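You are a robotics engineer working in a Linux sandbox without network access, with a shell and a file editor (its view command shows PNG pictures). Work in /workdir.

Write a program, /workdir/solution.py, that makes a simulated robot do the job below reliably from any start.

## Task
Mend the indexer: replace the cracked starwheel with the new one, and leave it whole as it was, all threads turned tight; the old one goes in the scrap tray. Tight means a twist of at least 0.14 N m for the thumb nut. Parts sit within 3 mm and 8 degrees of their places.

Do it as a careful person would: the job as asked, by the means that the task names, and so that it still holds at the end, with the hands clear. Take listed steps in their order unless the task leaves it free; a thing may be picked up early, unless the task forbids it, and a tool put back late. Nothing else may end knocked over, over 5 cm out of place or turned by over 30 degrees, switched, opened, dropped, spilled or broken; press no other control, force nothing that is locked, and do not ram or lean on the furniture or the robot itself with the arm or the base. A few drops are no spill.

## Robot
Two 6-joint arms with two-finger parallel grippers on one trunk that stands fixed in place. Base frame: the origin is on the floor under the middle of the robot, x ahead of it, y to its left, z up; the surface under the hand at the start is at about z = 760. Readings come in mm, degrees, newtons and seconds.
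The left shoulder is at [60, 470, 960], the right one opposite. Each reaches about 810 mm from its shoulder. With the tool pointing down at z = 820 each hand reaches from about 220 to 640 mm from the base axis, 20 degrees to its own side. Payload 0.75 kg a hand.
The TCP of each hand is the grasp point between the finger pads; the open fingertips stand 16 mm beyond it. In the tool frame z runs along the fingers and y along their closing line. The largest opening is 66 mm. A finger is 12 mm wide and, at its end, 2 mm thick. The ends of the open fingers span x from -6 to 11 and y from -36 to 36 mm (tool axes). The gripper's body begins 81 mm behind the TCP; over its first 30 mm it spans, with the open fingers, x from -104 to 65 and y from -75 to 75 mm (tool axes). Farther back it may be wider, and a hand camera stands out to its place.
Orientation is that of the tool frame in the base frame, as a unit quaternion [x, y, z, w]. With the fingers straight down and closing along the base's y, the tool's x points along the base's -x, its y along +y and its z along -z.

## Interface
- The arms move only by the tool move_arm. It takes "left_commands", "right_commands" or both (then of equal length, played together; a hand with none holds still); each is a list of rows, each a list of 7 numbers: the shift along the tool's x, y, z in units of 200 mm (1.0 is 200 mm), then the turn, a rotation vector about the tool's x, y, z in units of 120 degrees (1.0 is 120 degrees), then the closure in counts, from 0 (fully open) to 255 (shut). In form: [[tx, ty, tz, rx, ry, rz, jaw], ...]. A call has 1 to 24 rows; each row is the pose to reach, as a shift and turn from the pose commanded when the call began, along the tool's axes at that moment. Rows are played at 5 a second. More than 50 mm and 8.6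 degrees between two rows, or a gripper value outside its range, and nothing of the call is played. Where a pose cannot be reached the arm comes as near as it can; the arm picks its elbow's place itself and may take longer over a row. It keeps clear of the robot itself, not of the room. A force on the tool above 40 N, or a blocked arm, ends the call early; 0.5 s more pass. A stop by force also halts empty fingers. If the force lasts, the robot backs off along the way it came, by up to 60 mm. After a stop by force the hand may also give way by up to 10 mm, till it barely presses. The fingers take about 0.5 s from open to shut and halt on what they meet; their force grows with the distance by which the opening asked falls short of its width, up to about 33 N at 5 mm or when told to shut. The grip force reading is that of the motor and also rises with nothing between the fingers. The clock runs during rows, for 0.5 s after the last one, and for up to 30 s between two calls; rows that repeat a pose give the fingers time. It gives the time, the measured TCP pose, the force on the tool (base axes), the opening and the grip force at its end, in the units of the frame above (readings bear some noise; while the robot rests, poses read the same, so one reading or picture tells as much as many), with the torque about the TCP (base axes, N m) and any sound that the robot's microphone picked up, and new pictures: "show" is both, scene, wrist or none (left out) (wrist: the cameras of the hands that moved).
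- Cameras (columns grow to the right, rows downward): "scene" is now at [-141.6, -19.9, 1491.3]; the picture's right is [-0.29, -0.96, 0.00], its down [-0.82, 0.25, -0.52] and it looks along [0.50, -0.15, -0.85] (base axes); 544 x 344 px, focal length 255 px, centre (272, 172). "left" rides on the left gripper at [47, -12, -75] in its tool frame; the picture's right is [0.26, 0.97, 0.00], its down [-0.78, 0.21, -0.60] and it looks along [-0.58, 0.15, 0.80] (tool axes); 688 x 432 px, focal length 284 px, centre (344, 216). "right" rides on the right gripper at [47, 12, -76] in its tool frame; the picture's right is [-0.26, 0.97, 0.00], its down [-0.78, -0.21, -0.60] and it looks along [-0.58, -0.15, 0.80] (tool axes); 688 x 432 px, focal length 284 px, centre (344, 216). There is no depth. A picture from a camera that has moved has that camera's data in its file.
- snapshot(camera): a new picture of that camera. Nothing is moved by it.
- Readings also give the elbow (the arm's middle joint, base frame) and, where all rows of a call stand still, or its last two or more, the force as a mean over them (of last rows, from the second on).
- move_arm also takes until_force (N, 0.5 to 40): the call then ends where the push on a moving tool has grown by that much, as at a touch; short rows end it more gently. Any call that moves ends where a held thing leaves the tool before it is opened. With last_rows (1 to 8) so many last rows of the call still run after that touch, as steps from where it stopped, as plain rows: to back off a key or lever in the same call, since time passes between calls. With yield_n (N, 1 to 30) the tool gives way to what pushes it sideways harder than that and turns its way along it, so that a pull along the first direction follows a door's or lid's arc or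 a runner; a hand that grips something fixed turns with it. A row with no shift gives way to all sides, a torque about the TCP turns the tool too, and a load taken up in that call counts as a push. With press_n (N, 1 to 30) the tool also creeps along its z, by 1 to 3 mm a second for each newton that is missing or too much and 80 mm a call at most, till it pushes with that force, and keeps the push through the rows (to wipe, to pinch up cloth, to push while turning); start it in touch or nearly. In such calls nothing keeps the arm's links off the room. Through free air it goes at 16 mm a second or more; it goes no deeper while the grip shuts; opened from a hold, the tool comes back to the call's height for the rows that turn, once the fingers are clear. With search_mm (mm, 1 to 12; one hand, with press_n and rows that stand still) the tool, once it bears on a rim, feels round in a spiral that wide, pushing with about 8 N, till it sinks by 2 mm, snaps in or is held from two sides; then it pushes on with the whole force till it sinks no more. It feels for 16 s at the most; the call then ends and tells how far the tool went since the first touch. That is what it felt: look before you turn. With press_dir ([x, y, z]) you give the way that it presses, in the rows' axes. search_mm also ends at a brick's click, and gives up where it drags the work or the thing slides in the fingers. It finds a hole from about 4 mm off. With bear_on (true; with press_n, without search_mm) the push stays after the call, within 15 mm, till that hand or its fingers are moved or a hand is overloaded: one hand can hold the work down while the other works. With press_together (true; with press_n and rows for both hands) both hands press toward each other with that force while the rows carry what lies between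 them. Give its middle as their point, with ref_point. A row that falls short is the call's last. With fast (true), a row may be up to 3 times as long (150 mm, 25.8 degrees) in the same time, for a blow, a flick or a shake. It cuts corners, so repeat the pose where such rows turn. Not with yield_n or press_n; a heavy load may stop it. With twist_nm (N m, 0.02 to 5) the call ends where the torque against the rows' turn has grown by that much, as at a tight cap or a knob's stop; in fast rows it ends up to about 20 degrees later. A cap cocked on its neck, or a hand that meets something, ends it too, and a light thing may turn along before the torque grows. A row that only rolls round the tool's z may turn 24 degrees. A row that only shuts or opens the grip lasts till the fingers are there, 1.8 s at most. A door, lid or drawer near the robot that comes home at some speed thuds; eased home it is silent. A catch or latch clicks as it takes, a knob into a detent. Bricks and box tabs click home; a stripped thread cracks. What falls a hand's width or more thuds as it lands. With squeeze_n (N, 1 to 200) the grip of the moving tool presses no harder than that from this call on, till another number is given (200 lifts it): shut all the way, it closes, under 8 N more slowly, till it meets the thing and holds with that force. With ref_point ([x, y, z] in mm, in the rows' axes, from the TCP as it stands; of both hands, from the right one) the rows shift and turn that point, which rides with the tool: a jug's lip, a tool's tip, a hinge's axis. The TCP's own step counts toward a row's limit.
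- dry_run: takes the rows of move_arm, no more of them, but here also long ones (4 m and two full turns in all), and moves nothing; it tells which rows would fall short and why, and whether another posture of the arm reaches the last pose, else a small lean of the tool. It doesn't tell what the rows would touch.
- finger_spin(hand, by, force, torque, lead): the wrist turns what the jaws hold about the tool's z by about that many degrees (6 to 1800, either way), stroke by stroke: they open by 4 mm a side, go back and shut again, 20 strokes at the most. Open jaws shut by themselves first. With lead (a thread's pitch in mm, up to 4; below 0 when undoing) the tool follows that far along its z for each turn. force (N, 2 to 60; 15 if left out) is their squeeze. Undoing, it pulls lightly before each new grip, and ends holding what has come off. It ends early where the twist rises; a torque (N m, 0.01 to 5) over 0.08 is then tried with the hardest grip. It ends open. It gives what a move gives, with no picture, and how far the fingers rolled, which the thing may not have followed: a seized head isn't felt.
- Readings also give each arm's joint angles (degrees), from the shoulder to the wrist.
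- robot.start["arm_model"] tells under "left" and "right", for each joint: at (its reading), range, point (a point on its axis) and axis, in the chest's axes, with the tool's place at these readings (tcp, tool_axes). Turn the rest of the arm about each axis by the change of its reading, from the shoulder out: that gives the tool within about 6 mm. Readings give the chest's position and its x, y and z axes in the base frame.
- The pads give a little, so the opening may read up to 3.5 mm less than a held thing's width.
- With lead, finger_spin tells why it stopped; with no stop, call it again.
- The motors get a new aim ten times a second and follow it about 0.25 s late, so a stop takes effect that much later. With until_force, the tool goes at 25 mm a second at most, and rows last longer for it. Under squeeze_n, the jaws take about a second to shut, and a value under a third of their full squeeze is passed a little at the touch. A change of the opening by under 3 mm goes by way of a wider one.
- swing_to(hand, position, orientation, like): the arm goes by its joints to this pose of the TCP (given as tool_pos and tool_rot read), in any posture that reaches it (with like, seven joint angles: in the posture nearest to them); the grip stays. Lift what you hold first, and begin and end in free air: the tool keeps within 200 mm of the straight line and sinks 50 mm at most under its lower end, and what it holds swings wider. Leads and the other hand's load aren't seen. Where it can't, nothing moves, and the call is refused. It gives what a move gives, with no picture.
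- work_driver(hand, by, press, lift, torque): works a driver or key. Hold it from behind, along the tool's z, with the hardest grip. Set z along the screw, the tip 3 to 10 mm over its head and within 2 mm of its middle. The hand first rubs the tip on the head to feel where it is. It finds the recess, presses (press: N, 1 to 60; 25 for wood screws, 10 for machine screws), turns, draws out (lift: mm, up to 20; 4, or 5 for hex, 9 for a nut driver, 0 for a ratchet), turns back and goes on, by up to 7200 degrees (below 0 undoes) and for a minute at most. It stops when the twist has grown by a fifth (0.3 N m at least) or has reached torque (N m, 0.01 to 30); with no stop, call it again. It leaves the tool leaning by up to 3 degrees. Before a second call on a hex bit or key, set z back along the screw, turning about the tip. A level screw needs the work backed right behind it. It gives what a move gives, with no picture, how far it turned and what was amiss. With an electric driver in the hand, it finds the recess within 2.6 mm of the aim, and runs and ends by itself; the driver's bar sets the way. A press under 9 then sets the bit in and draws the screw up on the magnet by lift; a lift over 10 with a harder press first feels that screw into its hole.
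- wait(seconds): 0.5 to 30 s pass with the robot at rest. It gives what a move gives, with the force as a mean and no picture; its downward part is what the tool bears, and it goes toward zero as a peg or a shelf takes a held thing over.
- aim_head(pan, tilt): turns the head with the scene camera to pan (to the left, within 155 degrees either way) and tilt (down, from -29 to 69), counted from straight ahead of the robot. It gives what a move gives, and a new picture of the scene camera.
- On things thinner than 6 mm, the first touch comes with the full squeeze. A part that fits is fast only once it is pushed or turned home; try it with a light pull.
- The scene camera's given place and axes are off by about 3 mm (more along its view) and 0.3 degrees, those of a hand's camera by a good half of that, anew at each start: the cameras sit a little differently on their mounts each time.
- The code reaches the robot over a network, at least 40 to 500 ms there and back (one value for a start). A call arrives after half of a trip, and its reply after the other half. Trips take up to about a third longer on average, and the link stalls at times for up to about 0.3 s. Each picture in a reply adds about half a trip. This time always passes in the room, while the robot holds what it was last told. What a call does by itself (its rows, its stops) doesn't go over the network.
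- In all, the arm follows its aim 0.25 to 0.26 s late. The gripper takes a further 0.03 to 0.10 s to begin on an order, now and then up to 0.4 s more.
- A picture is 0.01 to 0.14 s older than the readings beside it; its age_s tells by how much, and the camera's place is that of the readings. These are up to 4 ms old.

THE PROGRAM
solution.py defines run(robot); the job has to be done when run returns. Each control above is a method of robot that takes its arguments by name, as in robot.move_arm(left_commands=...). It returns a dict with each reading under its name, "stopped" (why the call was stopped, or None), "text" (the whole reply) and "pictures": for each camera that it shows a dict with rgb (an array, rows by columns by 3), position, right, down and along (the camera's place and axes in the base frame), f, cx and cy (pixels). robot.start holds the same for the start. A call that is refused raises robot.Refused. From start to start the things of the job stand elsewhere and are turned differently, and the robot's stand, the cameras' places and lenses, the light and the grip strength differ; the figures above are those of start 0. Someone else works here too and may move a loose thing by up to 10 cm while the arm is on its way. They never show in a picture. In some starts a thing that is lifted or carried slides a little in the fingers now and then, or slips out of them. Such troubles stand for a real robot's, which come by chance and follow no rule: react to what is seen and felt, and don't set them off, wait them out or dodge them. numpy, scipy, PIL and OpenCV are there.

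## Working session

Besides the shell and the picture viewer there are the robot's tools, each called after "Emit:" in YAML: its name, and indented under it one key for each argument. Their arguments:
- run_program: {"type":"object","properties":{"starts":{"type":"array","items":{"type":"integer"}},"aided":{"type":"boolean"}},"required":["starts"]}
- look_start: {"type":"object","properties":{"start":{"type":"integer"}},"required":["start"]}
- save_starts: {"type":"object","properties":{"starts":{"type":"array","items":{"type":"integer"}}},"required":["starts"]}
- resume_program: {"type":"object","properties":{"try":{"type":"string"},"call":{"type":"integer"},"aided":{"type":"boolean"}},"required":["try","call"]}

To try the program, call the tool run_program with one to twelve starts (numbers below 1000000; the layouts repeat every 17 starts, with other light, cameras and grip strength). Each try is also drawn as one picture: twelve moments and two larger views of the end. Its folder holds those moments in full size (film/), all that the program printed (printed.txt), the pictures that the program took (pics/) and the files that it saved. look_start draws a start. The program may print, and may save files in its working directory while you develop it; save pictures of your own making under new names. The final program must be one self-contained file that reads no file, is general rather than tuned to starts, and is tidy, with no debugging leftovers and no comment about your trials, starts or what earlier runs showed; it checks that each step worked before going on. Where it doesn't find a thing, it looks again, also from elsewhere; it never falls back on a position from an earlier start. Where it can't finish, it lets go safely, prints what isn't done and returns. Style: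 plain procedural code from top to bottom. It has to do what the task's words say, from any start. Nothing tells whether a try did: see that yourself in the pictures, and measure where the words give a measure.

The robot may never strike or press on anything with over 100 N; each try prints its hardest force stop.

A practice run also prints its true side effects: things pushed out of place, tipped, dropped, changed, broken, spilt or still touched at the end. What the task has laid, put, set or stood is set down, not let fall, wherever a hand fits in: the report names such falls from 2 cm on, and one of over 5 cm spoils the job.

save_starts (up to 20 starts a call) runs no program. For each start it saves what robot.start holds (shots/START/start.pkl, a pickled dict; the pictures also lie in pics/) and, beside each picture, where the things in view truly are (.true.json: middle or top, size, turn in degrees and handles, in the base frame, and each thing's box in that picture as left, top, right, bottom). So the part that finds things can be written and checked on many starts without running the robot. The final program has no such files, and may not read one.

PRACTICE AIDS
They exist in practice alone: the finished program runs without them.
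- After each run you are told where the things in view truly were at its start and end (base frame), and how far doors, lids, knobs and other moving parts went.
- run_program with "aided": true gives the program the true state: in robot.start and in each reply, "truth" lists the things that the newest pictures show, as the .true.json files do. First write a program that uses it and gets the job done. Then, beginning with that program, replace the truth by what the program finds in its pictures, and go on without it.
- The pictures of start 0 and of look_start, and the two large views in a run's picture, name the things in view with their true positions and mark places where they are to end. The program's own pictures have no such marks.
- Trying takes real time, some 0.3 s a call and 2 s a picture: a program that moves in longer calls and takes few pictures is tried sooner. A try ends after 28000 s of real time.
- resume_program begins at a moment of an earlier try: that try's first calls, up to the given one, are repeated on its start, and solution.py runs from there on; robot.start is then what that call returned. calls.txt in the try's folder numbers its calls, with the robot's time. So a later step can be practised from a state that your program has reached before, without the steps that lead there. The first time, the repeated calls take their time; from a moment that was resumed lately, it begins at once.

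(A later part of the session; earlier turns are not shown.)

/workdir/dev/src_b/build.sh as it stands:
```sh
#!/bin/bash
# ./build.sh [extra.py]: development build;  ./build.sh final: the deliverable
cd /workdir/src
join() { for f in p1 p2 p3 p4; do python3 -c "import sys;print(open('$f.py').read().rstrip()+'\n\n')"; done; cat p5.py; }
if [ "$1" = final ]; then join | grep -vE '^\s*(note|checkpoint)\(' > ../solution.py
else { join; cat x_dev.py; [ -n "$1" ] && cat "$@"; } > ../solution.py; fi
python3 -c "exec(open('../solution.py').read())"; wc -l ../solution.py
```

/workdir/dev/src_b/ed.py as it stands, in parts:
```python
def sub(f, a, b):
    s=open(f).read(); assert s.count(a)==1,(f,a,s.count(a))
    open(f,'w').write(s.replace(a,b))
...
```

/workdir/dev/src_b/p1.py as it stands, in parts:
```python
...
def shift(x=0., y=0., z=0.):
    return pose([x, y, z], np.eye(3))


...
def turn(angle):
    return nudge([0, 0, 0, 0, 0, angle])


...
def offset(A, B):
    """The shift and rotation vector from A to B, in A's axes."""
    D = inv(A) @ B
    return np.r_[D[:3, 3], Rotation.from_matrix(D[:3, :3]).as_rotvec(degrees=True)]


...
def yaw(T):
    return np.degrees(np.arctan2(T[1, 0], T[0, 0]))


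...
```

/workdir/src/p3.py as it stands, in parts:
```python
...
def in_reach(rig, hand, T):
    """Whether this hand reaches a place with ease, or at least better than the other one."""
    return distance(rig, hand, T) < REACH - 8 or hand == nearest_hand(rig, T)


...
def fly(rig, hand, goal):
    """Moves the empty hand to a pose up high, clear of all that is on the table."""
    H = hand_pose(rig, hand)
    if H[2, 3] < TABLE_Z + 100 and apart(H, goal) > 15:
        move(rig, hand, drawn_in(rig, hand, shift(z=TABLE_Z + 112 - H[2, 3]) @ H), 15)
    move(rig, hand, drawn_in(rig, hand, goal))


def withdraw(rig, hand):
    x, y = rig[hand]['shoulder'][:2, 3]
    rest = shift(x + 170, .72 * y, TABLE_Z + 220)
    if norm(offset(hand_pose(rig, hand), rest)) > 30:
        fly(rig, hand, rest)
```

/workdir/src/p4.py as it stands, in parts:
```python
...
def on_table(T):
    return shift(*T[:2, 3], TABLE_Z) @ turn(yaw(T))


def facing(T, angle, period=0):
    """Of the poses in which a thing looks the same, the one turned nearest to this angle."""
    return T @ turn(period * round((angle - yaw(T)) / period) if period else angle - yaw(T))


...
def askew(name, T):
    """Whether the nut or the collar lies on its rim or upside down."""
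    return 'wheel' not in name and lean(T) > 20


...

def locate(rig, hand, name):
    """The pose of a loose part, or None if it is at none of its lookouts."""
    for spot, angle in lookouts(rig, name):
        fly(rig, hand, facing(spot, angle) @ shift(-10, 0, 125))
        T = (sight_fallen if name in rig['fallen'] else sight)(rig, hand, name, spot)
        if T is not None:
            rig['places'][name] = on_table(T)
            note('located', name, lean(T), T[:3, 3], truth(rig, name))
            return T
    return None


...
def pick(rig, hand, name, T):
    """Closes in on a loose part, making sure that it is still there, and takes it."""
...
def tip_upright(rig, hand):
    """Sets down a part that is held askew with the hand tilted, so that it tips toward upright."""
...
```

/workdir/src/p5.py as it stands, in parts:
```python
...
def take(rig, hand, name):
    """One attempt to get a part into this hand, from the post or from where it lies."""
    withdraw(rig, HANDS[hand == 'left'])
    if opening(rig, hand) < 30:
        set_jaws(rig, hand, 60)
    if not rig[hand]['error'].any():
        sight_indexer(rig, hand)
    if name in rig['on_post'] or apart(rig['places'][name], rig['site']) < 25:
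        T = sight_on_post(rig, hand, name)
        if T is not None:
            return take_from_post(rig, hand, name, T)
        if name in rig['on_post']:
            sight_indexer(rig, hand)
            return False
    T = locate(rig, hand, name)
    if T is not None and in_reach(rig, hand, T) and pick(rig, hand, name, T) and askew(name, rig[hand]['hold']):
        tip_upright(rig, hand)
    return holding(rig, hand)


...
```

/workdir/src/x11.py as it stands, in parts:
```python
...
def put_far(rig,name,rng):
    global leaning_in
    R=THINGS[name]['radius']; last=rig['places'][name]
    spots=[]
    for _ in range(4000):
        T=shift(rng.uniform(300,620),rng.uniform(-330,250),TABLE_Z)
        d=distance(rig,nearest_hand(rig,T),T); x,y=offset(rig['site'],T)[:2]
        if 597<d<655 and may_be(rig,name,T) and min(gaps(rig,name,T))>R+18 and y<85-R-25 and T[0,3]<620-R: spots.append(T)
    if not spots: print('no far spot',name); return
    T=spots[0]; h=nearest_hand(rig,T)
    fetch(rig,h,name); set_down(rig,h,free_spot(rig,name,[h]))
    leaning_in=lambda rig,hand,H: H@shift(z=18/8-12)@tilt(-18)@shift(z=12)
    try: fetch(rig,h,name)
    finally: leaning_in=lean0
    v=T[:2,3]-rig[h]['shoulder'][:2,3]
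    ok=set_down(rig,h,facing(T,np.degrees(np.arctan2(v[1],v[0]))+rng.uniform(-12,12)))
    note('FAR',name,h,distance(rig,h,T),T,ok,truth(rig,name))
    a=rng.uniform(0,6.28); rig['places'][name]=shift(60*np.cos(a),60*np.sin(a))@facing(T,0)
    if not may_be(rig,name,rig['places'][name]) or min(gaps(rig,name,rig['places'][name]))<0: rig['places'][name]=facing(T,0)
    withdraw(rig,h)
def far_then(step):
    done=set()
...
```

Emit:
run_program:
  starts: [0,6,7,8,10,12,13,15]
  aided: true

```text
start 0: the program ran to its end; ended at 904 s after 603 calls; force stops 0; side effects: none; picture: runs/050_start0/film.png
truly, at the start (base frame, mm): new starwheel middle [362.0, -214.0, 770.0], turned 16.0 degrees; thrust collar middle [410.0, 12.0, 817.0], turned -90.0 degrees; thumb nut middle [410.0, 12.0, 831.0], turned -90.0 degrees; cracked starwheel middle [410.0, 12.0, 801.0], turned -90.0 degrees; scrap tray top [320.0, 170.0, 764.0], turned -90.0 degrees; driver disc middle [412.0, -45.0, 794.0], turned to 0.0 degrees (shut 0.0, open 360.0); scrap tray middle [320.0, 170.0, 771.0], turned -90.0 degrees; indexer leaflet middle [501.0, 325.0, 893.0], turned -90.0 degrees
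truly, at the end (base frame, mm): new starwheel middle [410.0, 12.0, 801.0], turned 1.0 degrees; thrust collar middle [410.0, 12.0, 817.0], turned -93.0 degrees; thumb nut middle [410.0, 12.0, 831.0], turned -117.0 degrees; cracked starwheel middle [325.0, 162.0, 774.0], turned -96.0 degrees; scrap tray top [320.0, 170.0, 764.0], turned -90.0 degrees; scrap tray middle [320.0, 170.0, 771.0], turned -90.0 degrees; indexer leaflet middle [501.0, 325.0, 893.0], turned -90.0 degrees; driver disc middle [412.0, -45.0, 794.0], turned to 0.0 degrees (shut 0.0, open 360.0)
truly, parts that move: driver disc turns from 0 (shut) to 360 (open) degrees: 0 at the start, 0 to 0 on the way, 0 at the end
The indexer is mended and the cracked starwheel is in the scrap tray.

start 6: the program ran to its end; ended at 860 s after 588 calls; force stops 0; side effects: none; picture: runs/050_start6/film.png
truly, at the start (base frame, mm): new starwheel middle [438.0, -118.0, 770.0], turned -16.0 degrees; thrust collar middle [410.0, 112.0, 817.0], turned -90.0 degrees; thumb nut middle [410.0, 112.0, 831.0], turned -90.0 degrees; cracked starwheel middle [410.0, 112.0, 801.0], turned -90.0 degrees; scrap tray top [320.0, 270.0, 764.0], turned -90.0 degrees; driver disc middle [412.0, 55.0, 794.0], turned to 0.0 degrees (shut 0.0, open 360.0); scrap tray middle [320.0, 270.0, 771.0], turned -90.0 degrees; indexer leaflet middle [497.0, 426.0, 893.0], turned -89.0 degrees
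truly, at the end (base frame, mm): new starwheel middle [410.0, 112.0, 801.0], turned 0.0 degrees; thrust collar middle [410.0, 112.0, 817.0], turned -99.0 degrees; thumb nut middle [410.0, 112.0, 831.0], turned -90.0 degrees; cracked starwheel middle [319.0, 267.0, 774.0], turned -91.0 degrees; scrap tray top [320.0, 270.0, 764.0], turned -90.0 degrees; scrap tray middle [320.0, 270.0, 771.0], turned -90.0 degrees; indexer leaflet middle [497.0, 426.0, 893.0], turned -89.0 degrees; driver disc middle [412.0, 55.0, 794.0], turned to -0.8 degrees (shut 0.0, open 360.0)
truly, parts that move: driver disc turns from 0 (shut) to 360 (open) degrees: 0 at the start, -0.8 to 0 on the way, -0.8 at the end; inner wheel turns from 0 (shut) to 360 (open) degrees: -0 at the start, -0 to -0 on the way, -0 at the end
The indexer is mended and the cracked starwheel is in the scrap tray.

start 7: the program ran to its end; ended at 1050 s after 596 calls; force stops 0; side effects: none; picture: runs/050_start7/film.png
truly, at the start (base frame, mm): new starwheel middle [409.0, -275.0, 770.0], turned -67.0 degrees; thrust collar middle [410.0, -38.0, 817.0], turned -90.0 degrees; thumb nut middle [410.0, -38.0, 831.0], turned -90.0 degrees; cracked starwheel middle [410.0, -38.0, 801.0], turned -90.0 degrees; scrap tray top [320.0, 120.0, 764.0], turned -90.0 degrees; scrap tray middle [320.0, 120.0, 771.0], turned -90.0 degrees; driver disc middle [412.0, -95.0, 794.0], turned to 0.0 degrees (shut 0.0, open 360.0); indexer leaflet middle [501.0, 275.0, 893.0], turned -90.0 degrees; model carrier middle [671.0, 302.0, 805.0], turned -91.0 degrees
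truly, at the end (base frame, mm): new starwheel middle [410.0, -38.0, 801.0], turned 0.0 degrees; cracked starwheel middle [324.0, 114.0, 774.0], turned -89.0 degrees; scrap tray top [320.0, 120.0, 764.0], turned -90.0 degrees; indexer leaflet middle [501.0, 275.0, 893.0], turned -90.0 degrees; scrap tray middle [320.0, 120.0, 771.0], turned -90.0 degrees; driver disc middle [412.0, -95.0, 794.0], turned to -0.5 degrees (shut 0.0, open 360.0)
truly, parts that move: driver disc turns from 0 (shut) to 360 (open) degrees: 0 at the start, -0.6 to 0 on the way, -0.5 at the end
The indexer is mended and the cracked starwheel is in the scrap tray.

start 8: the program ran to its end; ended at 931 s after 658 calls; force stops 0; side effects: none; picture: runs/050_start8/film.png
truly, at the start (base frame, mm): new starwheel middle [422.0, -256.0, 770.0], turned 113.0 degrees; thrust collar middle [460.0, -38.0, 817.0], turned -90.0 degrees; thumb nut middle [460.0, -38.0, 831.0], turned -90.0 degrees; cracked starwheel middle [460.0, -38.0, 801.0], turned -90.0 degrees; scrap tray top [370.0, 120.0, 764.0], turned -90.0 degrees; scrap tray middle [370.0, 120.0, 771.0], turned -90.0 degrees; driver disc middle [462.0, -95.0, 794.0], turned to 0.0 degrees (shut 0.0, open 360.0); indexer leaflet middle [545.0, 270.0, 893.0], turned -89.0 degrees
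truly, at the end (base frame, mm): new starwheel middle [460.0, -38.0, 801.0], turned -180.0 degrees; thumb nut middle [460.0, -38.0, 831.0], turned -113.0 degrees; cracked starwheel middle [376.0, 114.0, 774.0], turned -97.0 degrees; scrap tray top [370.0, 120.0, 764.0], turned -90.0 degrees; scrap tray middle [370.0, 120.0, 771.0], turned -90.0 degrees; indexer leaflet middle [545.0, 270.0, 893.0], turned -89.0 degrees; driver disc middle [462.0, -95.0, 794.0], turned to -0.0 degrees (shut 0.0, open 360.0)
truly, parts that move: driver disc turns from 0 (shut) to 360 (open) degrees: 0 at the start, 0 to 0 on the way, -0 at the end
The indexer is mended and the cracked starwheel is in the scrap tray.

start 10: the program ran to its end; ended at 847 s after 501 calls; force stops 0; side effects: none; picture: runs/050_start10/film.png
truly, at the start (base frame, mm): new starwheel middle [496.0, -281.0, 770.0], turned 157.0 degrees; thrust collar middle [460.0, -38.0, 817.0], turned -90.0 degrees; thumb nut middle [460.0, -38.0, 831.0], turned -90.0 degrees; cracked starwheel middle [460.0, -38.0, 801.0], turned -90.0 degrees; scrap tray top [370.0, 120.0, 764.0], turned -90.0 degrees; scrap tray middle [370.0, 120.0, 771.0], turned -90.0 degrees; driver disc middle [462.0, -95.0, 794.0], turned to 0.0 degrees (shut 0.0, open 360.0); indexer leaflet middle [546.0, 288.0, 893.0], turned -89.0 degrees
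truly, at the end (base frame, mm): new starwheel middle [648.0, -120.0, 770.0], turned -155.0 degrees; thrust collar middle [295.0, -93.0, 766.0], turned -89.0 degrees; thumb nut middle [348.0, -112.0, 767.0], turned -117.0 degrees; cracked starwheel middle [371.0, 111.0, 774.0], turned -91.0 degrees; scrap tray top [370.0, 120.0, 764.0], turned -90.0 degrees; indexer leaflet middle [546.0, 288.0, 893.0], turned -89.0 degrees; scrap tray middle [370.0, 120.0, 771.0], turned -90.0 degrees; driver disc middle [462.0, -95.0, 794.0], turned to 0.0 degrees (shut 0.0, open 360.0)
truly, parts that move: driver disc turns from 0 (shut) to 360 (open) degrees: 0 at the start, 0 to 0 on the way, 0 at the end
Stopped: the new wheel could not be picked up. Not done: fitting the new starwheel, fitting the collar, screwing the thumb nut tight.

start 12: the program ran to its end; ended at 978 s after 643 calls; force stops 0; side effects: none; picture: runs/050_start12/film.png
truly, at the start (base frame, mm): new starwheel middle [424.0, -152.0, 770.0], turned -82.0 degrees; thrust collar middle [410.0, 12.0, 817.0], turned -90.0 degrees; thumb nut middle [410.0, 12.0, 831.0], turned -90.0 degrees; cracked starwheel middle [410.0, 12.0, 801.0], turned -90.0 degrees; scrap tray top [320.0, 170.0, 764.0], turned -90.0 degrees; driver disc middle [412.0, -45.0, 794.0], turned to 0.0 degrees (shut 0.0, open 360.0); scrap tray middle [320.0, 170.0, 771.0], turned -90.0 degrees; indexer leaflet middle [493.0, 321.0, 893.0], turned -89.0 degrees
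truly, at the end (base frame, mm): new starwheel middle [410.0, 12.0, 801.0], turned -90.0 degrees; thrust collar middle [410.0, 12.0, 817.0], turned -85.0 degrees; thumb nut middle [410.0, 12.0, 831.0], turned -117.0 degrees; cracked starwheel middle [322.0, 162.0, 774.0], turned -93.0 degrees; scrap tray top [319.0, 170.0, 764.0], turned -89.0 degrees; indexer leaflet middle [455.0, 352.0, 893.0], turned -82.0 degrees; scrap tray middle [319.0, 170.0, 771.0], turned -89.0 degrees; driver disc middle [412.0, -45.0, 794.0], turned to 0.1 degrees (shut 0.0, open 360.0)
truly, parts that move: driver disc turns from 0 (shut) to 360 (open) degrees: 0 at the start, -0.2 to 0.1 on the way, 0.1 at the end
The indexer is mended and the cracked starwheel is in the scrap tray.

start 13: the program ran to its end; ended at 918 s after 625 calls; force stops 0; side effects: none; picture: runs/050_start13/film.png
truly, at the start (base frame, mm): new starwheel middle [352.0, -281.0, 770.0], turned 118.0 degrees; thrust collar middle [410.0, 12.0, 817.0], turned -90.0 degrees; thumb nut middle [410.0, 12.0, 831.0], turned -90.0 degrees; cracked starwheel middle [410.0, 12.0, 801.0], turned -90.0 degrees; scrap tray top [320.0, 170.0, 764.0], turned -90.0 degrees; scrap tray middle [320.0, 170.0, 771.0], turned -90.0 degrees; driver disc middle [412.0, -45.0, 794.0], turned to 0.0 degrees (shut 0.0, open 360.0); indexer leaflet middle [495.0, 327.0, 893.0], turned -91.0 degrees
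truly, at the end (base frame, mm): new starwheel middle [410.0, 12.0, 801.0], turned 180.0 degrees; thrust collar middle [410.0, 12.0, 817.0], turned -88.0 degrees; thumb nut middle [410.0, 12.0, 831.0], turned -116.0 degrees; cracked starwheel middle [329.0, 170.0, 774.0], turned -90.0 degrees; scrap tray top [320.0, 170.0, 764.0], turned -90.0 degrees; scrap tray middle [320.0, 170.0, 771.0], turned -90.0 degrees; indexer leaflet middle [495.0, 327.0, 893.0], turned -91.0 degrees; driver disc middle [412.0, -45.0, 794.0], turned to 0.0 degrees (shut 0.0, open 360.0)
truly, parts that move: driver disc turns from 0 (shut) to 360 (open) degrees: 0 at the start, 0 to 0 on the way, 0 at the end
The indexer is mended and the cracked starwheel is in the scrap tray.

start 15: the program ran to its end; ended at 920 s after 631 calls; force stops 0; side effects: geneva scrap was pushed out of place; picture: runs/050_start15/film.png
truly, at the start (base frame, mm): new starwheel middle [480.0, -116.0, 770.0], turned 36.0 degrees; thrust collar middle [460.0, 62.0, 817.0], turned -90.0 degrees; thumb nut middle [460.0, 62.0, 831.0], turned -90.0 degrees; cracked starwheel middle [460.0, 62.0, 801.0], turned -90.0 degrees; scrap tray top [370.0, 220.0, 764.0], turned -90.0 degrees; driver disc middle [462.0, 5.0, 794.0], turned to 0.0 degrees (shut 0.0, open 360.0); scrap tray middle [370.0, 220.0, 771.0], turned -90.0 degrees; indexer leaflet middle [551.0, 375.0, 893.0], turned -90.0 degrees
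truly, at the end (base frame, mm): new starwheel middle [460.0, 62.0, 801.0], turned 89.0 degrees; thrust collar middle [460.0, 62.0, 817.0], turned -105.0 degrees; thumb nut middle [460.0, 62.0, 831.0], turned -114.0 degrees; cracked starwheel middle [312.0, 236.0, 774.0], turned -89.0 degrees; scrap tray top [313.0, 234.0, 764.0], turned -89.0 degrees; scrap tray middle [313.0, 234.0, 771.0], turned -89.0 degrees; indexer leaflet middle [503.0, 441.0, 893.0], turned -100.0 degrees; driver disc middle [462.0, 5.0, 794.0], turned to 0.7 degrees (shut 0.0, open 360.0)
truly, parts that move: driver disc turns from 0 (shut) to 360 (open) degrees: 0 at the start, 0 to 0.7 on the way, 0.7 at the end
The indexer is mended and the cracked starwheel is in the scrap tray.
```

```bash
cd /workdir; for s in 0 6 7 8 10 12 13 15; do echo == $s; grep -E "FAR" runs/050_start$s/notes.txt | cut -c1-150; done; python3 - <<'E'
import pickle,numpy as np
from scipy.spatial.transform import Rotation
for s in (10,12,15):
    st,log=pickle.load(open(f'/workdir/runs/050_start{s}/log.pkl','rb')); last={}
    print('==',s)
    for i,(n,kw,r) in enumerate(log,1):
        for t in r.get('truth',[]):
            if t['name'] in ('indexer leaflet','scrap tray')+(('new starwheel',) if s==10 else ()) and 'centre' in t:
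                c=np.array(t['centre'])
                if t['name'] in last and np.linalg.norm(c-last[t['name']])>1.5:
                    h='left' if s!=10 else 'right'
                    R=Rotation.from_quat(r[h+'_tool_rot']).as_matrix() if h+'_tool_rot' in r else np.eye(3)
                    print(i,n,t['name'],c,r.get(h+'_tool_pos'),'z',R[:,2].round(2),'yaw %.0f'%np.degrees(np.arctan2(-R[1,0],-R[0,0])),r.get(h+'_elbow'),r.get(h+'_contact_force'))
                last[t['name']]=c
    print([t for t in st['truth'] if 'leaflet' in t['name']])
E
```

```text
== 0
211 FAR new wheel right 617.18 [521.1 -60.  760.    0.    0.    0. ] True (528.0, -62.0, 0.0, 50.0, 0)
328 FAR collar right 610.82 [529.4 -79.4 760.    0.    0.    0. ] True (536.0, -81.0, 0.0, -53.0, 0)
438 FAR thumb nut right 597.36 [510.2 -77.6 760.    0.    0.    0. ] True (520.0, -75.0, 0.0, -75.0, 0)
== 6
218 FAR new wheel left 645.37 [541.3  40.1 760.    0.    0.    0. ] True (538.0, 38.0, 0.0, -30.0, 0)
316 FAR collar left 634.49 [508.1  20.9 760.    0.    0.    0. ] True (504.0, 18.0, 0.0, -142.0, 0)
430 FAR thumb nut right 604.34 [ 567.1 -141.2  760.     0.     0.     0. ] True (569.0, -139.0, 0.0, -50.0, 0)
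== 7
240 FAR new wheel right 626.12 [564.3 -98.7 760.    0.    0.    0. ] True (565.0, -99.0, 0.0, 35.0, 0)
346 FAR collar right 623.56 [ 583.6 -131.2  760.     0.     0.     0. ] True (586.0, -129.0, 0.0, -63.0, 0)
438 FAR thumb nut right 605.39 [ 590.7 -178.5  760.     0.     0.     0. ] True (592.0, -179.0, 0.0, 45.0, 0)
== 8
284 FAR new wheel right 626.21 [ 571.7 -109.   760.     0.     0.     0. ] True (580.0, -111.0, 0.0, -144.0, 0)
378 FAR collar right 647.72 [558.8 -56.9 760.    0.    0.    0. ] True (564.0, -55.0, 0.0, -41.0, 0)
471 FAR thumb nut right 607.31 [ 543.6 -102.7  760.     0.     0.     0. ] True (548.0, -101.0, 0.0, -68.0, 0)
== 10
251 FAR new wheel right 604.59 [ 579.  -160.1  760.     0.     0.     0. ] True (583.0, -151.0, 0.0, -155.0, 0)
== 12
218 FAR new wheel right 629.87 [538.2 -60.2 760.    0.    0.    0. ] True (534.0, -64.0, 0.0, -45.0, 0)
335 FAR collar right 609.54 [ 556.1 -115.9  760.     0.     0.     0. ] True (553.0, -121.0, 0.0, -46.0, 0)
464 FAR thumb nut right 641.26 [508.5 -11.8 760.    0.    0.    0. ] True (506.0, -16.0, 0.0, -64.0, 0)
== 13
228 FAR new wheel right 646.81 [548.8 -46.6 760.    0.    0.    0. ] True (549.0, -49.0, 0.0, -136.0, 0)
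337 FAR collar right 615.95 [520.4 -61.  760.    0.    0.    0. ] True (520.0, -66.0, 0.0, -45.0, 0)
459 FAR thumb nut right 626.75 [ 594.3 -142.7  760.     0.     0.     0. ] True (593.0, -149.0, 0.0, -96.0, 0)
== 15
234 FAR new wheel right 597.74 [ 570.5 -159.   760.     0.     0.     0. ] True (570.0, -157.0, 0.0, 116.0, 0)
340 FAR collar left 648.21 [577.4  79.6 760.    0.    0.    0. ] True (579.0, 74.0, 0.0, -139.0, 0)
468 FAR thumb nut right 636.12 [ 594.1 -124.4  760.     0.     0.     0. ] True (595.0, -122.0, 0.0, -73.0, 0)
== 10
224 move_arm new starwheel [ 494. -283.  810.] [494.3, -282.7, 824.4] z [ 0.01  0.   -1.  ] yaw -26 [255.9, -385.0, 1179.1] [0.5, 0.5, -3.9]
225 move_arm new starwheel [ 393. -228.  815.] [393.2, -227.7, 829.5] z [ 0.01  0.   -1.  ] yaw -12 [199.2, -369.1, 1212.9] [5.7, 3.7, -2.0]
226 move_arm new starwheel [ 321. -188.  812.] [321.9, -186.6, 826.3] z [ 0.02  0.   -1.  ] yaw -3 [166.1, -354.0, 1221.9] [3.3, 4.6, -2.4]
227 move_arm new starwheel [ 319. -188.  782.] [319.2, -187.4, 796.3] z [ 0.01  0.   -1.  ] yaw -3 [177.1, -342.1, 1212.0] [-0.6, 1.1, 1.8]
228 move_arm new starwheel [ 319. -188.  770.] [319.5, -187.0, 785.0] z [ 0.01  0.   -1.  ] yaw -3 [181.9, -337.0, 1207.1] [-1.0, 0.3, 2.9]
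230 move_arm new starwheel [ 320. -190.  770.] [320.5, -184.7, 784.2] z [ 0.01  0.01 -1.  ] yaw -3 [182.3, -336.0, 1206.1] [-2.1, -0.9, 10.2]
243 move_arm new starwheel [ 316. -194.  859.] [312.8, -192.3, 875.4] z [ 0.3   0.01 -0.95] yaw -3 [116.9, -388.9, 1249.0] [-0.2, 0.8, -3.0]
244 move_arm new starwheel [ 423. -178.  856.] [419.7, -176.3, 872.8] z [ 0.3   0.06 -0.95] yaw 9 [175.0, -362.1, 1221.9] [-3.9, -3.9, 0.2]
245 move_arm new starwheel [ 503. -166.  857.] [500.2, -165.3, 873.5] z [ 0.29  0.1  -0.95] yaw 17 [223.0, -348.1, 1187.9] [-6.0, -4.5, -0.1]
246 move_arm new starwheel [ 582. -155.  860.] [579.1, -154.1, 876.4] z [ 0.29  0.12 -0.95] yaw 25 [274.0, -335.1, 1132.1] [-9.5, -5.3, -0.8]
247 move_arm new starwheel [ 586. -154.  784.] [582.7, -153.2, 800.7] z [ 0.3   0.14 -0.95] yaw 25 [289.0, -326.9, 1104.1] [0.6, 1.5, 0.5]
248 move_arm new starwheel [ 582. -155.  771.] [579.2, -154.9, 787.8] z [ 0.29  0.14 -0.95] yaw 25 [290.1, -325.9, 1101.8] [1.6, 0.8, 1.1]
249 move_arm new starwheel [ 584. -154.  771.] [580.5, -154.0, 787.0] z [ 0.29  0.14 -0.95] yaw 25 [291.1, -326.0, 1100.0] [-8.1, -5.9, 5.6]
250 move_arm new starwheel [ 583. -151.  770.] [581.6, -154.6, 786.6] z [ 0.29  0.13 -0.95] yaw 25 [291.1, -325.9, 1099.0] [-7.3, -4.6, 4.8]
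265 move_arm new starwheel [ 647. -121.  770.] [580.1, -155.4, 833.8] z [ 0.09  0.02 -1.  ] yaw 22 [307.9, -316.9, 1050.9] [-9.4, -5.1, 1.1]
[{'name': 'indexer leaflet', 'centre': [546.0, 288.0, 893.0], 'size': [420.0, 193.0, 265.0], 'yaw': -89.0, 'tilt': 0, 'foot_top_z': [760.0, 1025.0]}]
== 12
474 move_arm indexer leaflet [496. 319. 893.] [436.9, 119.7, 904.6] z [ 0.04  0.01 -1.  ] yaw -2 [218.1, 320.0, 1175.0] [-7.5, 7.2, 0.3]
475 move_arm indexer leaflet [481. 299. 893.] [484.0, 55.7, 884.9] z [ 0.03  0.01 -1.  ] yaw -3 [267.0, 265.2, 1053.1] [-12.7, 10.3, 2.5]
477 move_arm indexer leaflet [468. 328. 893.] [455.4, 98.7, 898.4] z [ 0.05 -0.   -1.  ] yaw -2 [232.1, 304.9, 1151.1] [10.3, -10.1, 0.7]
478 move_arm indexer leaflet [455. 352. 893.] [393.6, 155.6, 920.4] z [ 0.04  0.   -1.  ] yaw -2 [181.0, 352.9, 1215.0] [6.1, -6.3, 0.0]
[{'name': 'indexer leaflet', 'centre': [493.0, 321.0, 893.0], 'size': [420.0, 193.0, 265.0], 'yaw': -89.0, 'tilt': 0, 'foot_top_z': [760.0, 1025.0]}]
== 15
342 move_arm scrap tray [314. 233. 771.] [482.9, 137.6, 909.9] z [ 0.18 -0.22 -0.96] yaw -33 [216.8, 353.0, 1194.9] [8.0, -5.8, -1.5]
342 move_arm indexer leaflet [503. 436. 893.] [482.9, 137.6, 909.9] z [ 0.18 -0.22 -0.96] yaw -33 [216.8, 353.0, 1194.9] [8.0, -5.8, -1.5]
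343 move_arm indexer leaflet [503. 441. 893.] [421.9, 187.7, 922.6] z [ 0.14 -0.17 -0.97] yaw -24 [170.9, 387.2, 1232.9] [7.1, -4.7, -1.0]
[{'name': 'indexer leaflet', 'centre': [551.0, 375.0, 893.0], 'size': [420.0, 193.0, 265.0], 'yaw': -90.0, 'tilt': 0, 'foot_top_z': [760.0, 1025.0]}]
```

View /workdir/runs/050_start15/film.png

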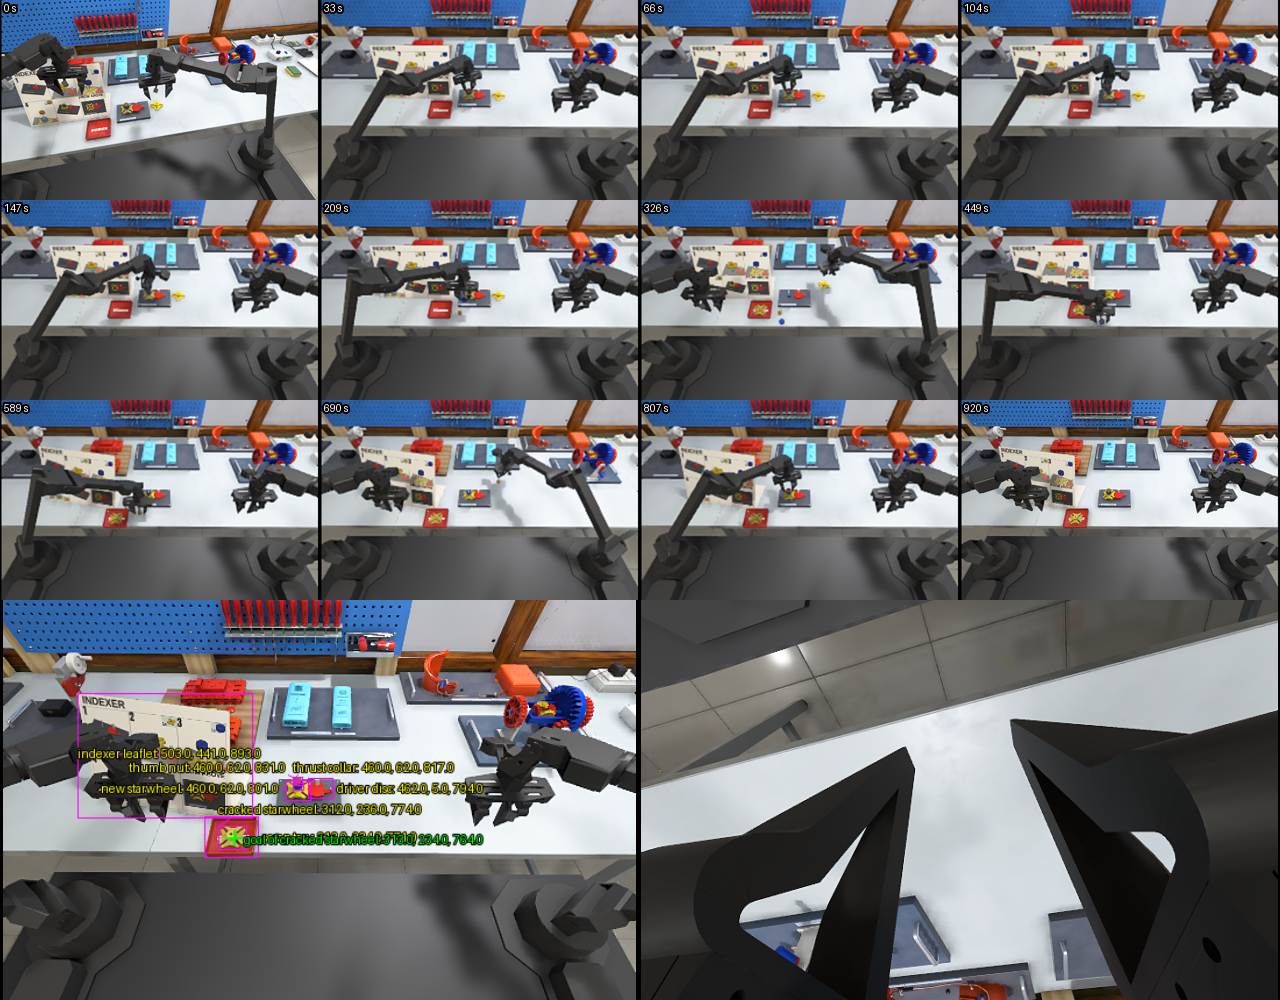

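```bash
cd /workdir/src; tail -3 ../runs/050_start7/notes.txt | cut -c1-200; python3 - <<'E'
from ed import *
sub('p4.py','''def locate(rig, hand, name):''','''def vantage(rig, spot, angle):
    """The hand's pose for a look at a spot. It keeps back from the leaflet, which stands left of the indexer."""
    x, y = offset(rig['site'], spot)[:2]
    return facing(spot, yaw(rig['site'])) @ shift(min(0, max(0, -y) - x)) @ turn(angle) @ shift(-10, 0, 125)


def locate(rig, hand, name):''')
sub('p4.py','fly(rig, hand, facing(spot, angle) @ shift(-10, 0, 125))','fly(rig, hand, vantage(rig, spot, angle))')
sub('p5.py','''    if T is not None and in_reach(rig, hand, T) and pick(rig, hand, name, T) and askew(name, rig[hand]['hold']):
        tip_upright(rig, hand)
''','''    if T is None or not in_reach(rig, hand, T):
        return False
    if not pick(rig, hand, name, T):
        fly(rig, hand, vantage(rig, on_table(T), 0))
    elif askew(name, rig[hand]['hold']):
        tip_upright(rig, hand)
''')
sub('x11.py',"    withdraw(rig,h)\ndef","    fly(rig,h,vantage(rig,T,0)); withdraw(rig,h)\ndef")
sub('x11.py',"rng.uniform(-330,250)","rng.uniform(-70,60)+rig['site'][1,3]")
sub('x11.py',"y<85-R-25","y<60-R")
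E
./build.sh x11.py; cd ..; cat dev/t2.py | head -30; python3 - <<'E'
import pickle
for s in (0,8,15):
    rig=pickle.load(open(sorted(__import__('glob').glob(f'/workdir/runs/050_start{s}/ck*.pkl'))[0],'rb'))
    print(rig['site'].round(2)[:2])
E
```

```text
592 site 0.85 [-0.3 -0.1  0.1 -0.1 -0.1 -0. ] [-2.1  3.7  1.1 -0.1 -1.1 -1.3]
592 on post thumb nut 0.90 [-0.   0.1 62.9 -0.   0.  -3.1] (410.0, -38.0, 64.0, 11.0, 0)
592 CHECKPOINT screwing the thumb nut tight 592 1041.50
1419 ../solution.py
import pickle,sys,json,time
exec(open('/workdir/src/p1.py').read()+open('/workdir/src/p2.py').read())
np.set_printoptions(precision=0,suppress=True,linewidth=200)
M=assembly(['old wheel','collar','thumb nut'])
for s in range(37):
    st=pickle.load(open(f'/workdir/shots/{s}/start.pkl','rb')); p=st['pictures']['scene']; v=make_view(p,camera_pose(p))
    tr={t['name']:np.array(t['centre'][:2]) for t in json.load(open(f'/workdir/shots/{s}/pics/000_scene.true.json'))['things'] if 'centre' in t}
    t0=time.time()
    c=[match(v,M,[T@turn(a)@shift(y=56) for a in(-8,0,8)],4,[10,10,1,.3,.3,5]) for T in blobs(v,'red',28,38)[:5]]
    c.sort(key=lambda f:-f[1]); S=c[0][0]
    o=f'{s} site {S[:2,3]-tr["thumb nut"]} {yaw(S):.1f} q {c[0][1]:.2f} next {c[1][1]:.2f}'
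    for name,tn,h in(('scrap tray','scrap tray',12),('new wheel','new starwheel',10)):
        th=THINGS[name]; B=blobs(v,th['colour'],th['radius'],h)
        k=np.argmin([norm(b[:2,3]-tr[tn]) for b in B])
        fs=[match(v,th['model'],[b@turn(a) for a in range(0,th['period'],10)],2,[5,5,1,.3,.3,5]) for b in B[:4]]
        o+=f' | {name} rank {k}/{len(B)} {B[k][:2,3]-tr[tn]} {fs[k][0][:2,3]-tr[tn]} q '+' '.join('%.2f'%f[1] for f in fs)
    print(o,'%.1f'%(time.time()-t0))
[[  1.     0.     0.   405.59]
 [ -0.     1.     0.    11.42]]
[[  1.     0.     0.   454.46]
 [ -0.     1.     0.   -34.85]]
[[ 1.0000e+00  1.0000e-02  0.0000e+00  4.5923e+02]
 [-1.0000e-02  1.0000e+00  0.0000e+00  6.3510e+01]]
```

Emit:
run_program:
  starts: [12,15,6,2,4,14]
  aided: true

```text
start 12: the program ran to its end; ended at 727 s after 557 calls; force stops 0; side effects: none; picture: runs/051_start12/film.png
truly, at the start (base frame, mm): new starwheel middle [424.0, -152.0, 770.0], turned -82.0 degrees; thrust collar middle [410.0, 12.0, 817.0], turned -90.0 degrees; thumb nut middle [410.0, 12.0, 831.0], turned -90.0 degrees; cracked starwheel middle [410.0, 12.0, 801.0], turned -90.0 degrees; scrap tray top [320.0, 170.0, 764.0], turned -90.0 degrees; driver disc middle [412.0, -45.0, 794.0], turned to 0.0 degrees (shut 0.0, open 360.0); scrap tray middle [320.0, 170.0, 771.0], turned -90.0 degrees; indexer leaflet middle [493.0, 321.0, 893.0], turned -89.0 degrees
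truly, at the end (base frame, mm): new starwheel middle [410.0, 12.0, 801.0], turned -89.0 degrees; thrust collar middle [248.0, 46.0, 766.0], turned -75.0 degrees; thumb nut middle [299.0, 61.0, 767.0], turned -115.0 degrees; cracked starwheel middle [323.0, 162.0, 774.0], turned -90.0 degrees; scrap tray top [320.0, 170.0, 764.0], turned -90.0 degrees; scrap tray middle [320.0, 170.0, 771.0], turned -90.0 degrees; indexer leaflet middle [493.0, 321.0, 893.0], turned -89.0 degrees; driver disc middle [412.0, -45.0, 794.0], turned to -0.3 degrees (shut 0.0, open 360.0)
truly, parts that move: driver disc turns from 0 (shut) to 360 (open) degrees: 0 at the start, -0.3 to 0 on the way, -0.3 at the end
Stopped: the collar could not be picked up. Not done: fitting the collar, screwing the thumb nut tight.

start 15: the program ran to its end; ended at 913 s after 630 calls; force stops 0; side effects: none; picture: runs/051_start15/film.png
truly, at the start (base frame, mm): new starwheel middle [480.0, -116.0, 770.0], turned 36.0 degrees; thrust collar middle [460.0, 62.0, 817.0], turned -90.0 degrees; thumb nut middle [460.0, 62.0, 831.0], turned -90.0 degrees; cracked starwheel middle [460.0, 62.0, 801.0], turned -90.0 degrees; scrap tray top [370.0, 220.0, 764.0], turned -90.0 degrees; driver disc middle [462.0, 5.0, 794.0], turned to 0.0 degrees (shut 0.0, open 360.0); scrap tray middle [370.0, 220.0, 771.0], turned -90.0 degrees; indexer leaflet middle [551.0, 375.0, 893.0], turned -90.0 degrees
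truly, at the end (base frame, mm): new starwheel middle [460.0, 62.0, 801.0], turned 90.0 degrees; thrust collar middle [460.0, 62.0, 817.0], turned -84.0 degrees; thumb nut middle [460.0, 62.0, 831.0], turned -117.0 degrees; cracked starwheel middle [375.0, 218.0, 774.0], turned -91.0 degrees; scrap tray top [370.0, 220.0, 764.0], turned -90.0 degrees; scrap tray middle [370.0, 220.0, 771.0], turned -90.0 degrees; indexer leaflet middle [551.0, 375.0, 893.0], turned -90.0 degrees; driver disc middle [462.0, 5.0, 794.0], turned to 0.7 degrees (shut 0.0, open 360.0)
truly, parts that move: driver disc turns from 0 (shut) to 360 (open) degrees: 0 at the start, 0 to 0.7 on the way, 0.7 at the end
The indexer is mended and the cracked starwheel is in the scrap tray.

start 6: the program ran to its end; ended at 659 s after 434 calls; force stops 0; side effects: none; picture: runs/051_start6/film.png
truly, at the start (base frame, mm): new starwheel middle [438.0, -118.0, 770.0], turned -16.0 degrees; thrust collar middle [410.0, 112.0, 817.0], turned -90.0 degrees; thumb nut middle [410.0, 112.0, 831.0], turned -90.0 degrees; cracked starwheel middle [410.0, 112.0, 801.0], turned -90.0 degrees; scrap tray top [320.0, 270.0, 764.0], turned -90.0 degrees; driver disc middle [412.0, 55.0, 794.0], turned to 0.0 degrees (shut 0.0, open 360.0); scrap tray middle [320.0, 270.0, 771.0], turned -90.0 degrees; indexer leaflet middle [497.0, 426.0, 893.0], turned -89.0 degrees
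truly, at the end (base frame, mm): new starwheel middle [577.0, 2.0, 770.0], turned -44.0 degrees; thrust collar middle [244.0, 138.0, 766.0], turned -91.0 degrees; thumb nut middle [296.0, 118.0, 767.0], turned -117.0 degrees; cracked starwheel middle [323.0, 274.0, 774.0], turned -90.0 degrees; scrap tray top [320.0, 270.0, 764.0], turned -90.0 degrees; scrap tray middle [320.0, 270.0, 771.0], turned -90.0 degrees; indexer leaflet middle [497.0, 426.0, 893.0], turned -89.0 degrees; driver disc middle [412.0, 55.0, 794.0], turned to 0.0 degrees (shut 0.0, open 360.0)
truly, parts that move: driver disc turns from 0 (shut) to 360 (open) degrees: 0 at the start, 0 to 0 on the way, 0 at the end
Stopped: the new wheel could not be picked up. Not done: fitting the new starwheel, fitting the collar, screwing the thumb nut tight.

start 2: the program ran to its end; ended at 664 s after 465 calls; force stops 2, the hardest at 40 N; side effects: geneva leaflet is still touched; picture: runs/051_start2/film.png
truly, at the start (base frame, mm): new starwheel middle [397.0, -158.0, 770.0], turned -174.0 degrees; thrust collar middle [410.0, 12.0, 817.0], turned -90.0 degrees; thumb nut middle [410.0, 12.0, 831.0], turned -90.0 degrees; cracked starwheel middle [410.0, 12.0, 801.0], turned -90.0 degrees; scrap tray top [320.0, 170.0, 764.0], turned -90.0 degrees; driver disc middle [412.0, -45.0, 794.0], turned to 0.0 degrees (shut 0.0, open 360.0); scrap tray middle [320.0, 170.0, 771.0], turned -90.0 degrees; indexer leaflet middle [493.0, 330.0, 893.0], turned -90.0 degrees
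truly, at the end (base frame, mm): new starwheel middle [410.0, 12.0, 801.0], turned 180.0 degrees; thrust collar middle [410.0, 12.0, 817.0], turned -106.0 degrees; thumb nut middle [641.0, -114.0, 767.0], turned 32.0 degrees; cracked starwheel middle [321.0, 165.0, 774.0], turned -91.0 degrees; scrap tray top [318.0, 168.0, 764.0], turned -91.0 degrees; driver disc middle [412.0, -45.0, 794.0], turned to -0.0 degrees (shut 0.0, open 360.0); indexer leaflet middle [453.0, 248.0, 907.0], turned -55.0 degrees; scrap tray middle [318.0, 168.0, 771.0], turned -91.0 degrees; model railcar middle [823.0, 32.0, 802.0], turned -93.0 degrees; rail car board middle [816.0, -98.0, 783.0], turned -90.0 degrees; model tram middle [819.0, -134.0, 798.0], turned -93.0 degrees
truly, parts that move: driver disc turns from 0 (shut) to 360 (open) degrees: 0 at the start, 0 to 0 on the way, -0 at the end
Stopped: row 1 steps farther than a row can; nothing moved. Not done: screwing the thumb nut tight.
The hands could not be taken clear: row 1 steps farther than a row can; nothing moved

start 4: the program ran to its end; ended at 1138 s after 678 calls; force stops 0; side effects: geneva nut on the floor; picture: runs/051_start4/film.png
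truly, at the start (base frame, mm): new starwheel middle [480.0, -241.0, 770.0], turned -161.0 degrees; thrust collar middle [460.0, -38.0, 817.0], turned -90.0 degrees; thumb nut middle [460.0, -38.0, 831.0], turned -90.0 degrees; cracked starwheel middle [460.0, -38.0, 801.0], turned -90.0 degrees; scrap tray top [370.0, 120.0, 764.0], turned -90.0 degrees; scrap tray middle [370.0, 120.0, 771.0], turned -90.0 degrees; driver disc middle [462.0, -95.0, 794.0], turned to 0.0 degrees (shut 0.0, open 360.0); indexer leaflet middle [545.0, 297.0, 893.0], turned -91.0 degrees
truly, at the end (base frame, mm): new starwheel middle [460.0, -38.0, 801.0], turned -91.0 degrees; thrust collar middle [460.0, -38.0, 817.0], turned -107.0 degrees; cracked starwheel middle [373.0, 111.0, 774.0], turned -91.0 degrees; scrap tray top [370.0, 119.0, 764.0], turned -90.0 degrees; indexer leaflet middle [545.0, 297.0, 893.0], turned -91.0 degrees; scrap tray middle [370.0, 119.0, 771.0], turned -90.0 degrees; driver disc middle [462.0, -95.0, 794.0], turned to 0.5 degrees (shut 0.0, open 360.0)
truly, parts that move: driver disc turns from 0 (shut) to 360 (open) degrees: 0 at the start, 0 to 0.5 on the way, 0.5 at the end
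Stopped: the thumb nut could not be picked up. Not done: screwing the thumb nut tight.

start 14: the program ran to its end; ended at 663 s after 488 calls; force stops 0; side effects: none; picture: runs/051_start14/film.png
truly, at the start (base frame, mm): new starwheel middle [315.0, -176.0, 770.0], turned 42.0 degrees; thrust collar middle [410.0, 12.0, 817.0], turned -90.0 degrees; thumb nut middle [410.0, 12.0, 831.0], turned -90.0 degrees; cracked starwheel middle [410.0, 12.0, 801.0], turned -90.0 degrees; scrap tray top [320.0, 170.0, 764.0], turned -90.0 degrees; driver disc middle [412.0, -45.0, 794.0], turned to 0.0 degrees (shut 0.0, open 360.0); scrap tray middle [320.0, 170.0, 771.0], turned -90.0 degrees; indexer leaflet middle [501.0, 325.0, 893.0], turned -90.0 degrees
truly, at the end (base frame, mm): new starwheel middle [410.0, 12.0, 801.0], turned 90.0 degrees; thrust collar middle [246.0, 41.0, 766.0], turned -73.0 degrees; thumb nut middle [299.0, 56.0, 767.0], turned -117.0 degrees; cracked starwheel middle [322.0, 170.0, 774.0], turned -90.0 degrees; scrap tray top [320.0, 170.0, 764.0], turned -90.0 degrees; scrap tray middle [320.0, 170.0, 771.0], turned -90.0 degrees; indexer leaflet middle [501.0, 325.0, 893.0], turned -90.0 degrees; driver disc middle [412.0, -45.0, 794.0], turned to -0.5 degrees (shut 0.0, open 360.0)
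truly, parts that move: driver disc turns from 0 (shut) to 360 (open) degrees: 0 at the start, -0.5 to 0 on the way, -0.5 at the end
Stopped: the collar could not be picked up. Not done: fitting the collar, screwing the thumb nut tight.
```

```bash
cd /workdir; for s in 12 14; do echo == $s; n=$(grep -n "CHECKPOINT fitting the new" runs/051_start$s/notes.txt | cut -d: -f1); tail -n +$n runs/051_start$s/notes.txt | grep -v "  move\|  trim" | head -30 | cut -c1-170; done
```

```text
== 12
295 CHECKPOINT fitting the new starwheel 295 447.10
299 sight collar 0.94 [246.9  48.7 758.7  -0.   -0.   -0.1] (247.0, 46.0, 0.0, -76.0, 0)
299 located collar 0.05 [246.9  48.7 758.7] (247.0, 46.0, 0.0, -76.0, 0)
302 closer collar 0.93 [247.1  50.2 759.1  -0.1  -0.    0. ]
304 closer collar 0.89 [246.9  51.  759.5  -0.1  -0.1  -0. ]
306 grasp collar 28.00 [ -0.4   0.  -18.5   0.1  -0.3  -0.4]
312 put collar 4 [247.5  50.9 760.    0.    0.   -0. ] (248.0, 46.0, 0.0, -75.0, 0)
314 sight collar 0.94 [247.9  49.1 758.4  -0.   -0.    0.1] (248.0, 46.0, 0.0, -75.0, 0)
314 located collar 0.03 [247.9  49.1 758.4] (248.0, 46.0, 0.0, -75.0, 0)
317 closer collar 0.95 [244.4  47.5 759.4  -0.    0.1  -0. ]
319 closer collar 0.91 [244.6  48.3 759.9  -0.1   0.3  -0. ]
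334 sight collar 0.94 [247.7  49.1 758.6  -0.   -0.    0.2] (248.0, 46.0, 0.0, -75.0, 0)
334 located collar 0.04 [247.7  49.1 758.6] (248.0, 46.0, 0.0, -75.0, 0)
337 closer collar 0.94 [244.6  47.6 759.2  -0.    0.   -0.1]
339 closer collar 0.91 [244.6  48.1 759.8  -0.1   0.2  -0.1]
354 sight collar 0.94 [247.9  49.2 758.6   0.   -0.1   0.2] (248.0, 46.0, 0.0, -75.0, 0)
354 located collar 0.06 [247.9  49.2 758.6] (248.0, 46.0, 0.0, -75.0, 0)
357 closer collar 0.93 [244.4  47.5 759.6  -0.    0.1  -0.1]
359 closer collar 0.90 [244.8  48.3 759.9  -0.1   0.3  -0.2]
374 sight collar 0.94 [248.   49.  758.5  -0.   -0.    0.1] (248.0, 46.0, 0.0, -75.0, 0)
374 located collar 0.03 [248.   49.  758.5] (248.0, 46.0, 0.0, -75.0, 0)
377 closer collar 0.93 [244.2  47.6 759.7  -0.1   0.1  -0.1]
380 closer collar 0.93 [244.6  48.6 759.7  -0.1   0.3  -0.1]
395 sight collar 0.94 [248.1  48.8 758.9  -0.   -0.    0.1] (248.0, 46.0, 0.0, -75.0, 0)
395 located collar 0.04 [248.1  48.8 758.9] (248.0, 46.0, 0.0, -75.0, 0)
398 closer collar 0.93 [244.7  47.7 759.   -0.    0.1  -0. ]
400 closer collar 0.89 [244.7  48.2 759.7  -0.    0.2  -0.1]
415 sight collar 0.95 [247.8  49.3 758.4   0.   -0.1   0.2] (248.0, 46.0, 0.0, -75.0, 0)
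415 located collar 0.05 [247.8  49.3 758.4] (248.0, 46.0, 0.0, -75.0, 0)
418 closer collar 0.93 [244.6  47.6 759.5  -0.    0.1  -0. ]
== 14
334 CHECKPOINT fitting the new starwheel 334 482.60
338 sight collar 0.86 [245.   42.  757.6   0.   -0.    0.2] (245.0, 41.0, 0.0, -91.0, 0)
338 located collar 0.05 [245.   42.  757.6] (245.0, 41.0, 0.0, -91.0, 0)
341 closer collar 0.88 [245.7  41.9 758.6   0.1  -0.1  -0. ]
343 closer collar 0.89 [246.   41.5 758.9   0.2  -0.2   0. ]
345 grasp collar 28.80 [ -0.5   0.  -18.4  -0.2  -0.1   0.3]
351 put collar 4 [246.9  41.3 760.    0.    0.   -0.3] (246.0, 41.0, 0.0, -73.0, 0)
353 sight collar 0.82 [246.2  42.4 757.5   0.   -0.   -0.3] (246.0, 41.0, 0.0, -73.0, 0)
353 located collar 0.05 [246.2  42.4 757.5] (246.0, 41.0, 0.0, -73.0, 0)
356 closer collar 0.90 [247.9  44.  755.9   0.   -0.1  -0.1]
358 closer collar 0.84 [247.6  43.7 757.3   0.   -0.1  -0.1]
364 sight collar 0.86 [246.4  42.4 757.5   0.   -0.1  -0.4] (246.0, 41.0, 0.0, -73.0, 0)
364 located collar 0.08 [246.4  42.4 757.5] (246.0, 41.0, 0.0, -73.0, 0)
367 closer collar 0.93 [247.9  44.  756.    0.   -0.1  -0. ]
369 closer collar 0.89 [247.6  43.4 757.4   0.   -0.1  -0. ]
375 sight collar 0.85 [246.5  42.2 757.4   0.   -0.   -0.2] (246.0, 41.0, 0.0, -73.0, 0)
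375 located collar 0.05 [246.5  42.2 757.4] (246.0, 41.0, 0.0, -73.0, 0)
378 closer collar 0.91 [247.5  43.9 756.8   0.   -0.1   0. ]
380 closer collar 0.89 [247.8  43.5 757.3   0.   -0.2   0. ]
386 sight collar 0.84 [246.2  42.3 757.5   0.   -0.1  -0.2] (246.0, 41.0, 0.0, -73.0, 0)
386 located collar 0.06 [246.2  42.3 757.5] (246.0, 41.0, 0.0, -73.0, 0)
389 closer collar 0.89 [247.4  44.2 756.5   0.   -0.1  -0. ]
391 closer collar 0.88 [247.2  43.4 757.6   0.   -0.2  -0.1]
397 sight collar 0.84 [246.3  42.3 757.4   0.   -0.   -0.1] (246.0, 41.0, 0.0, -73.0, 0)
397 located collar 0.05 [246.3  42.3 757.4] (246.0, 41.0, 0.0, -73.0, 0)
400 closer collar 0.89 [246.7  44.1 757.    0.1  -0.   -0. ]
402 closer collar 0.89 [247.2  43.8 757.7   0.1  -0.1  -0.1]
408 sight collar 0.85 [246.4  42.3 757.5   0.   -0.    0.1] (246.0, 41.0, 0.0, -73.0, 0)
408 located collar 0.05 [246.4  42.3 757.5] (246.0, 41.0, 0.0, -73.0, 0)
411 closer collar 0.90 [247.5  44.2 755.9   0.   -0.1  -0. ]
```

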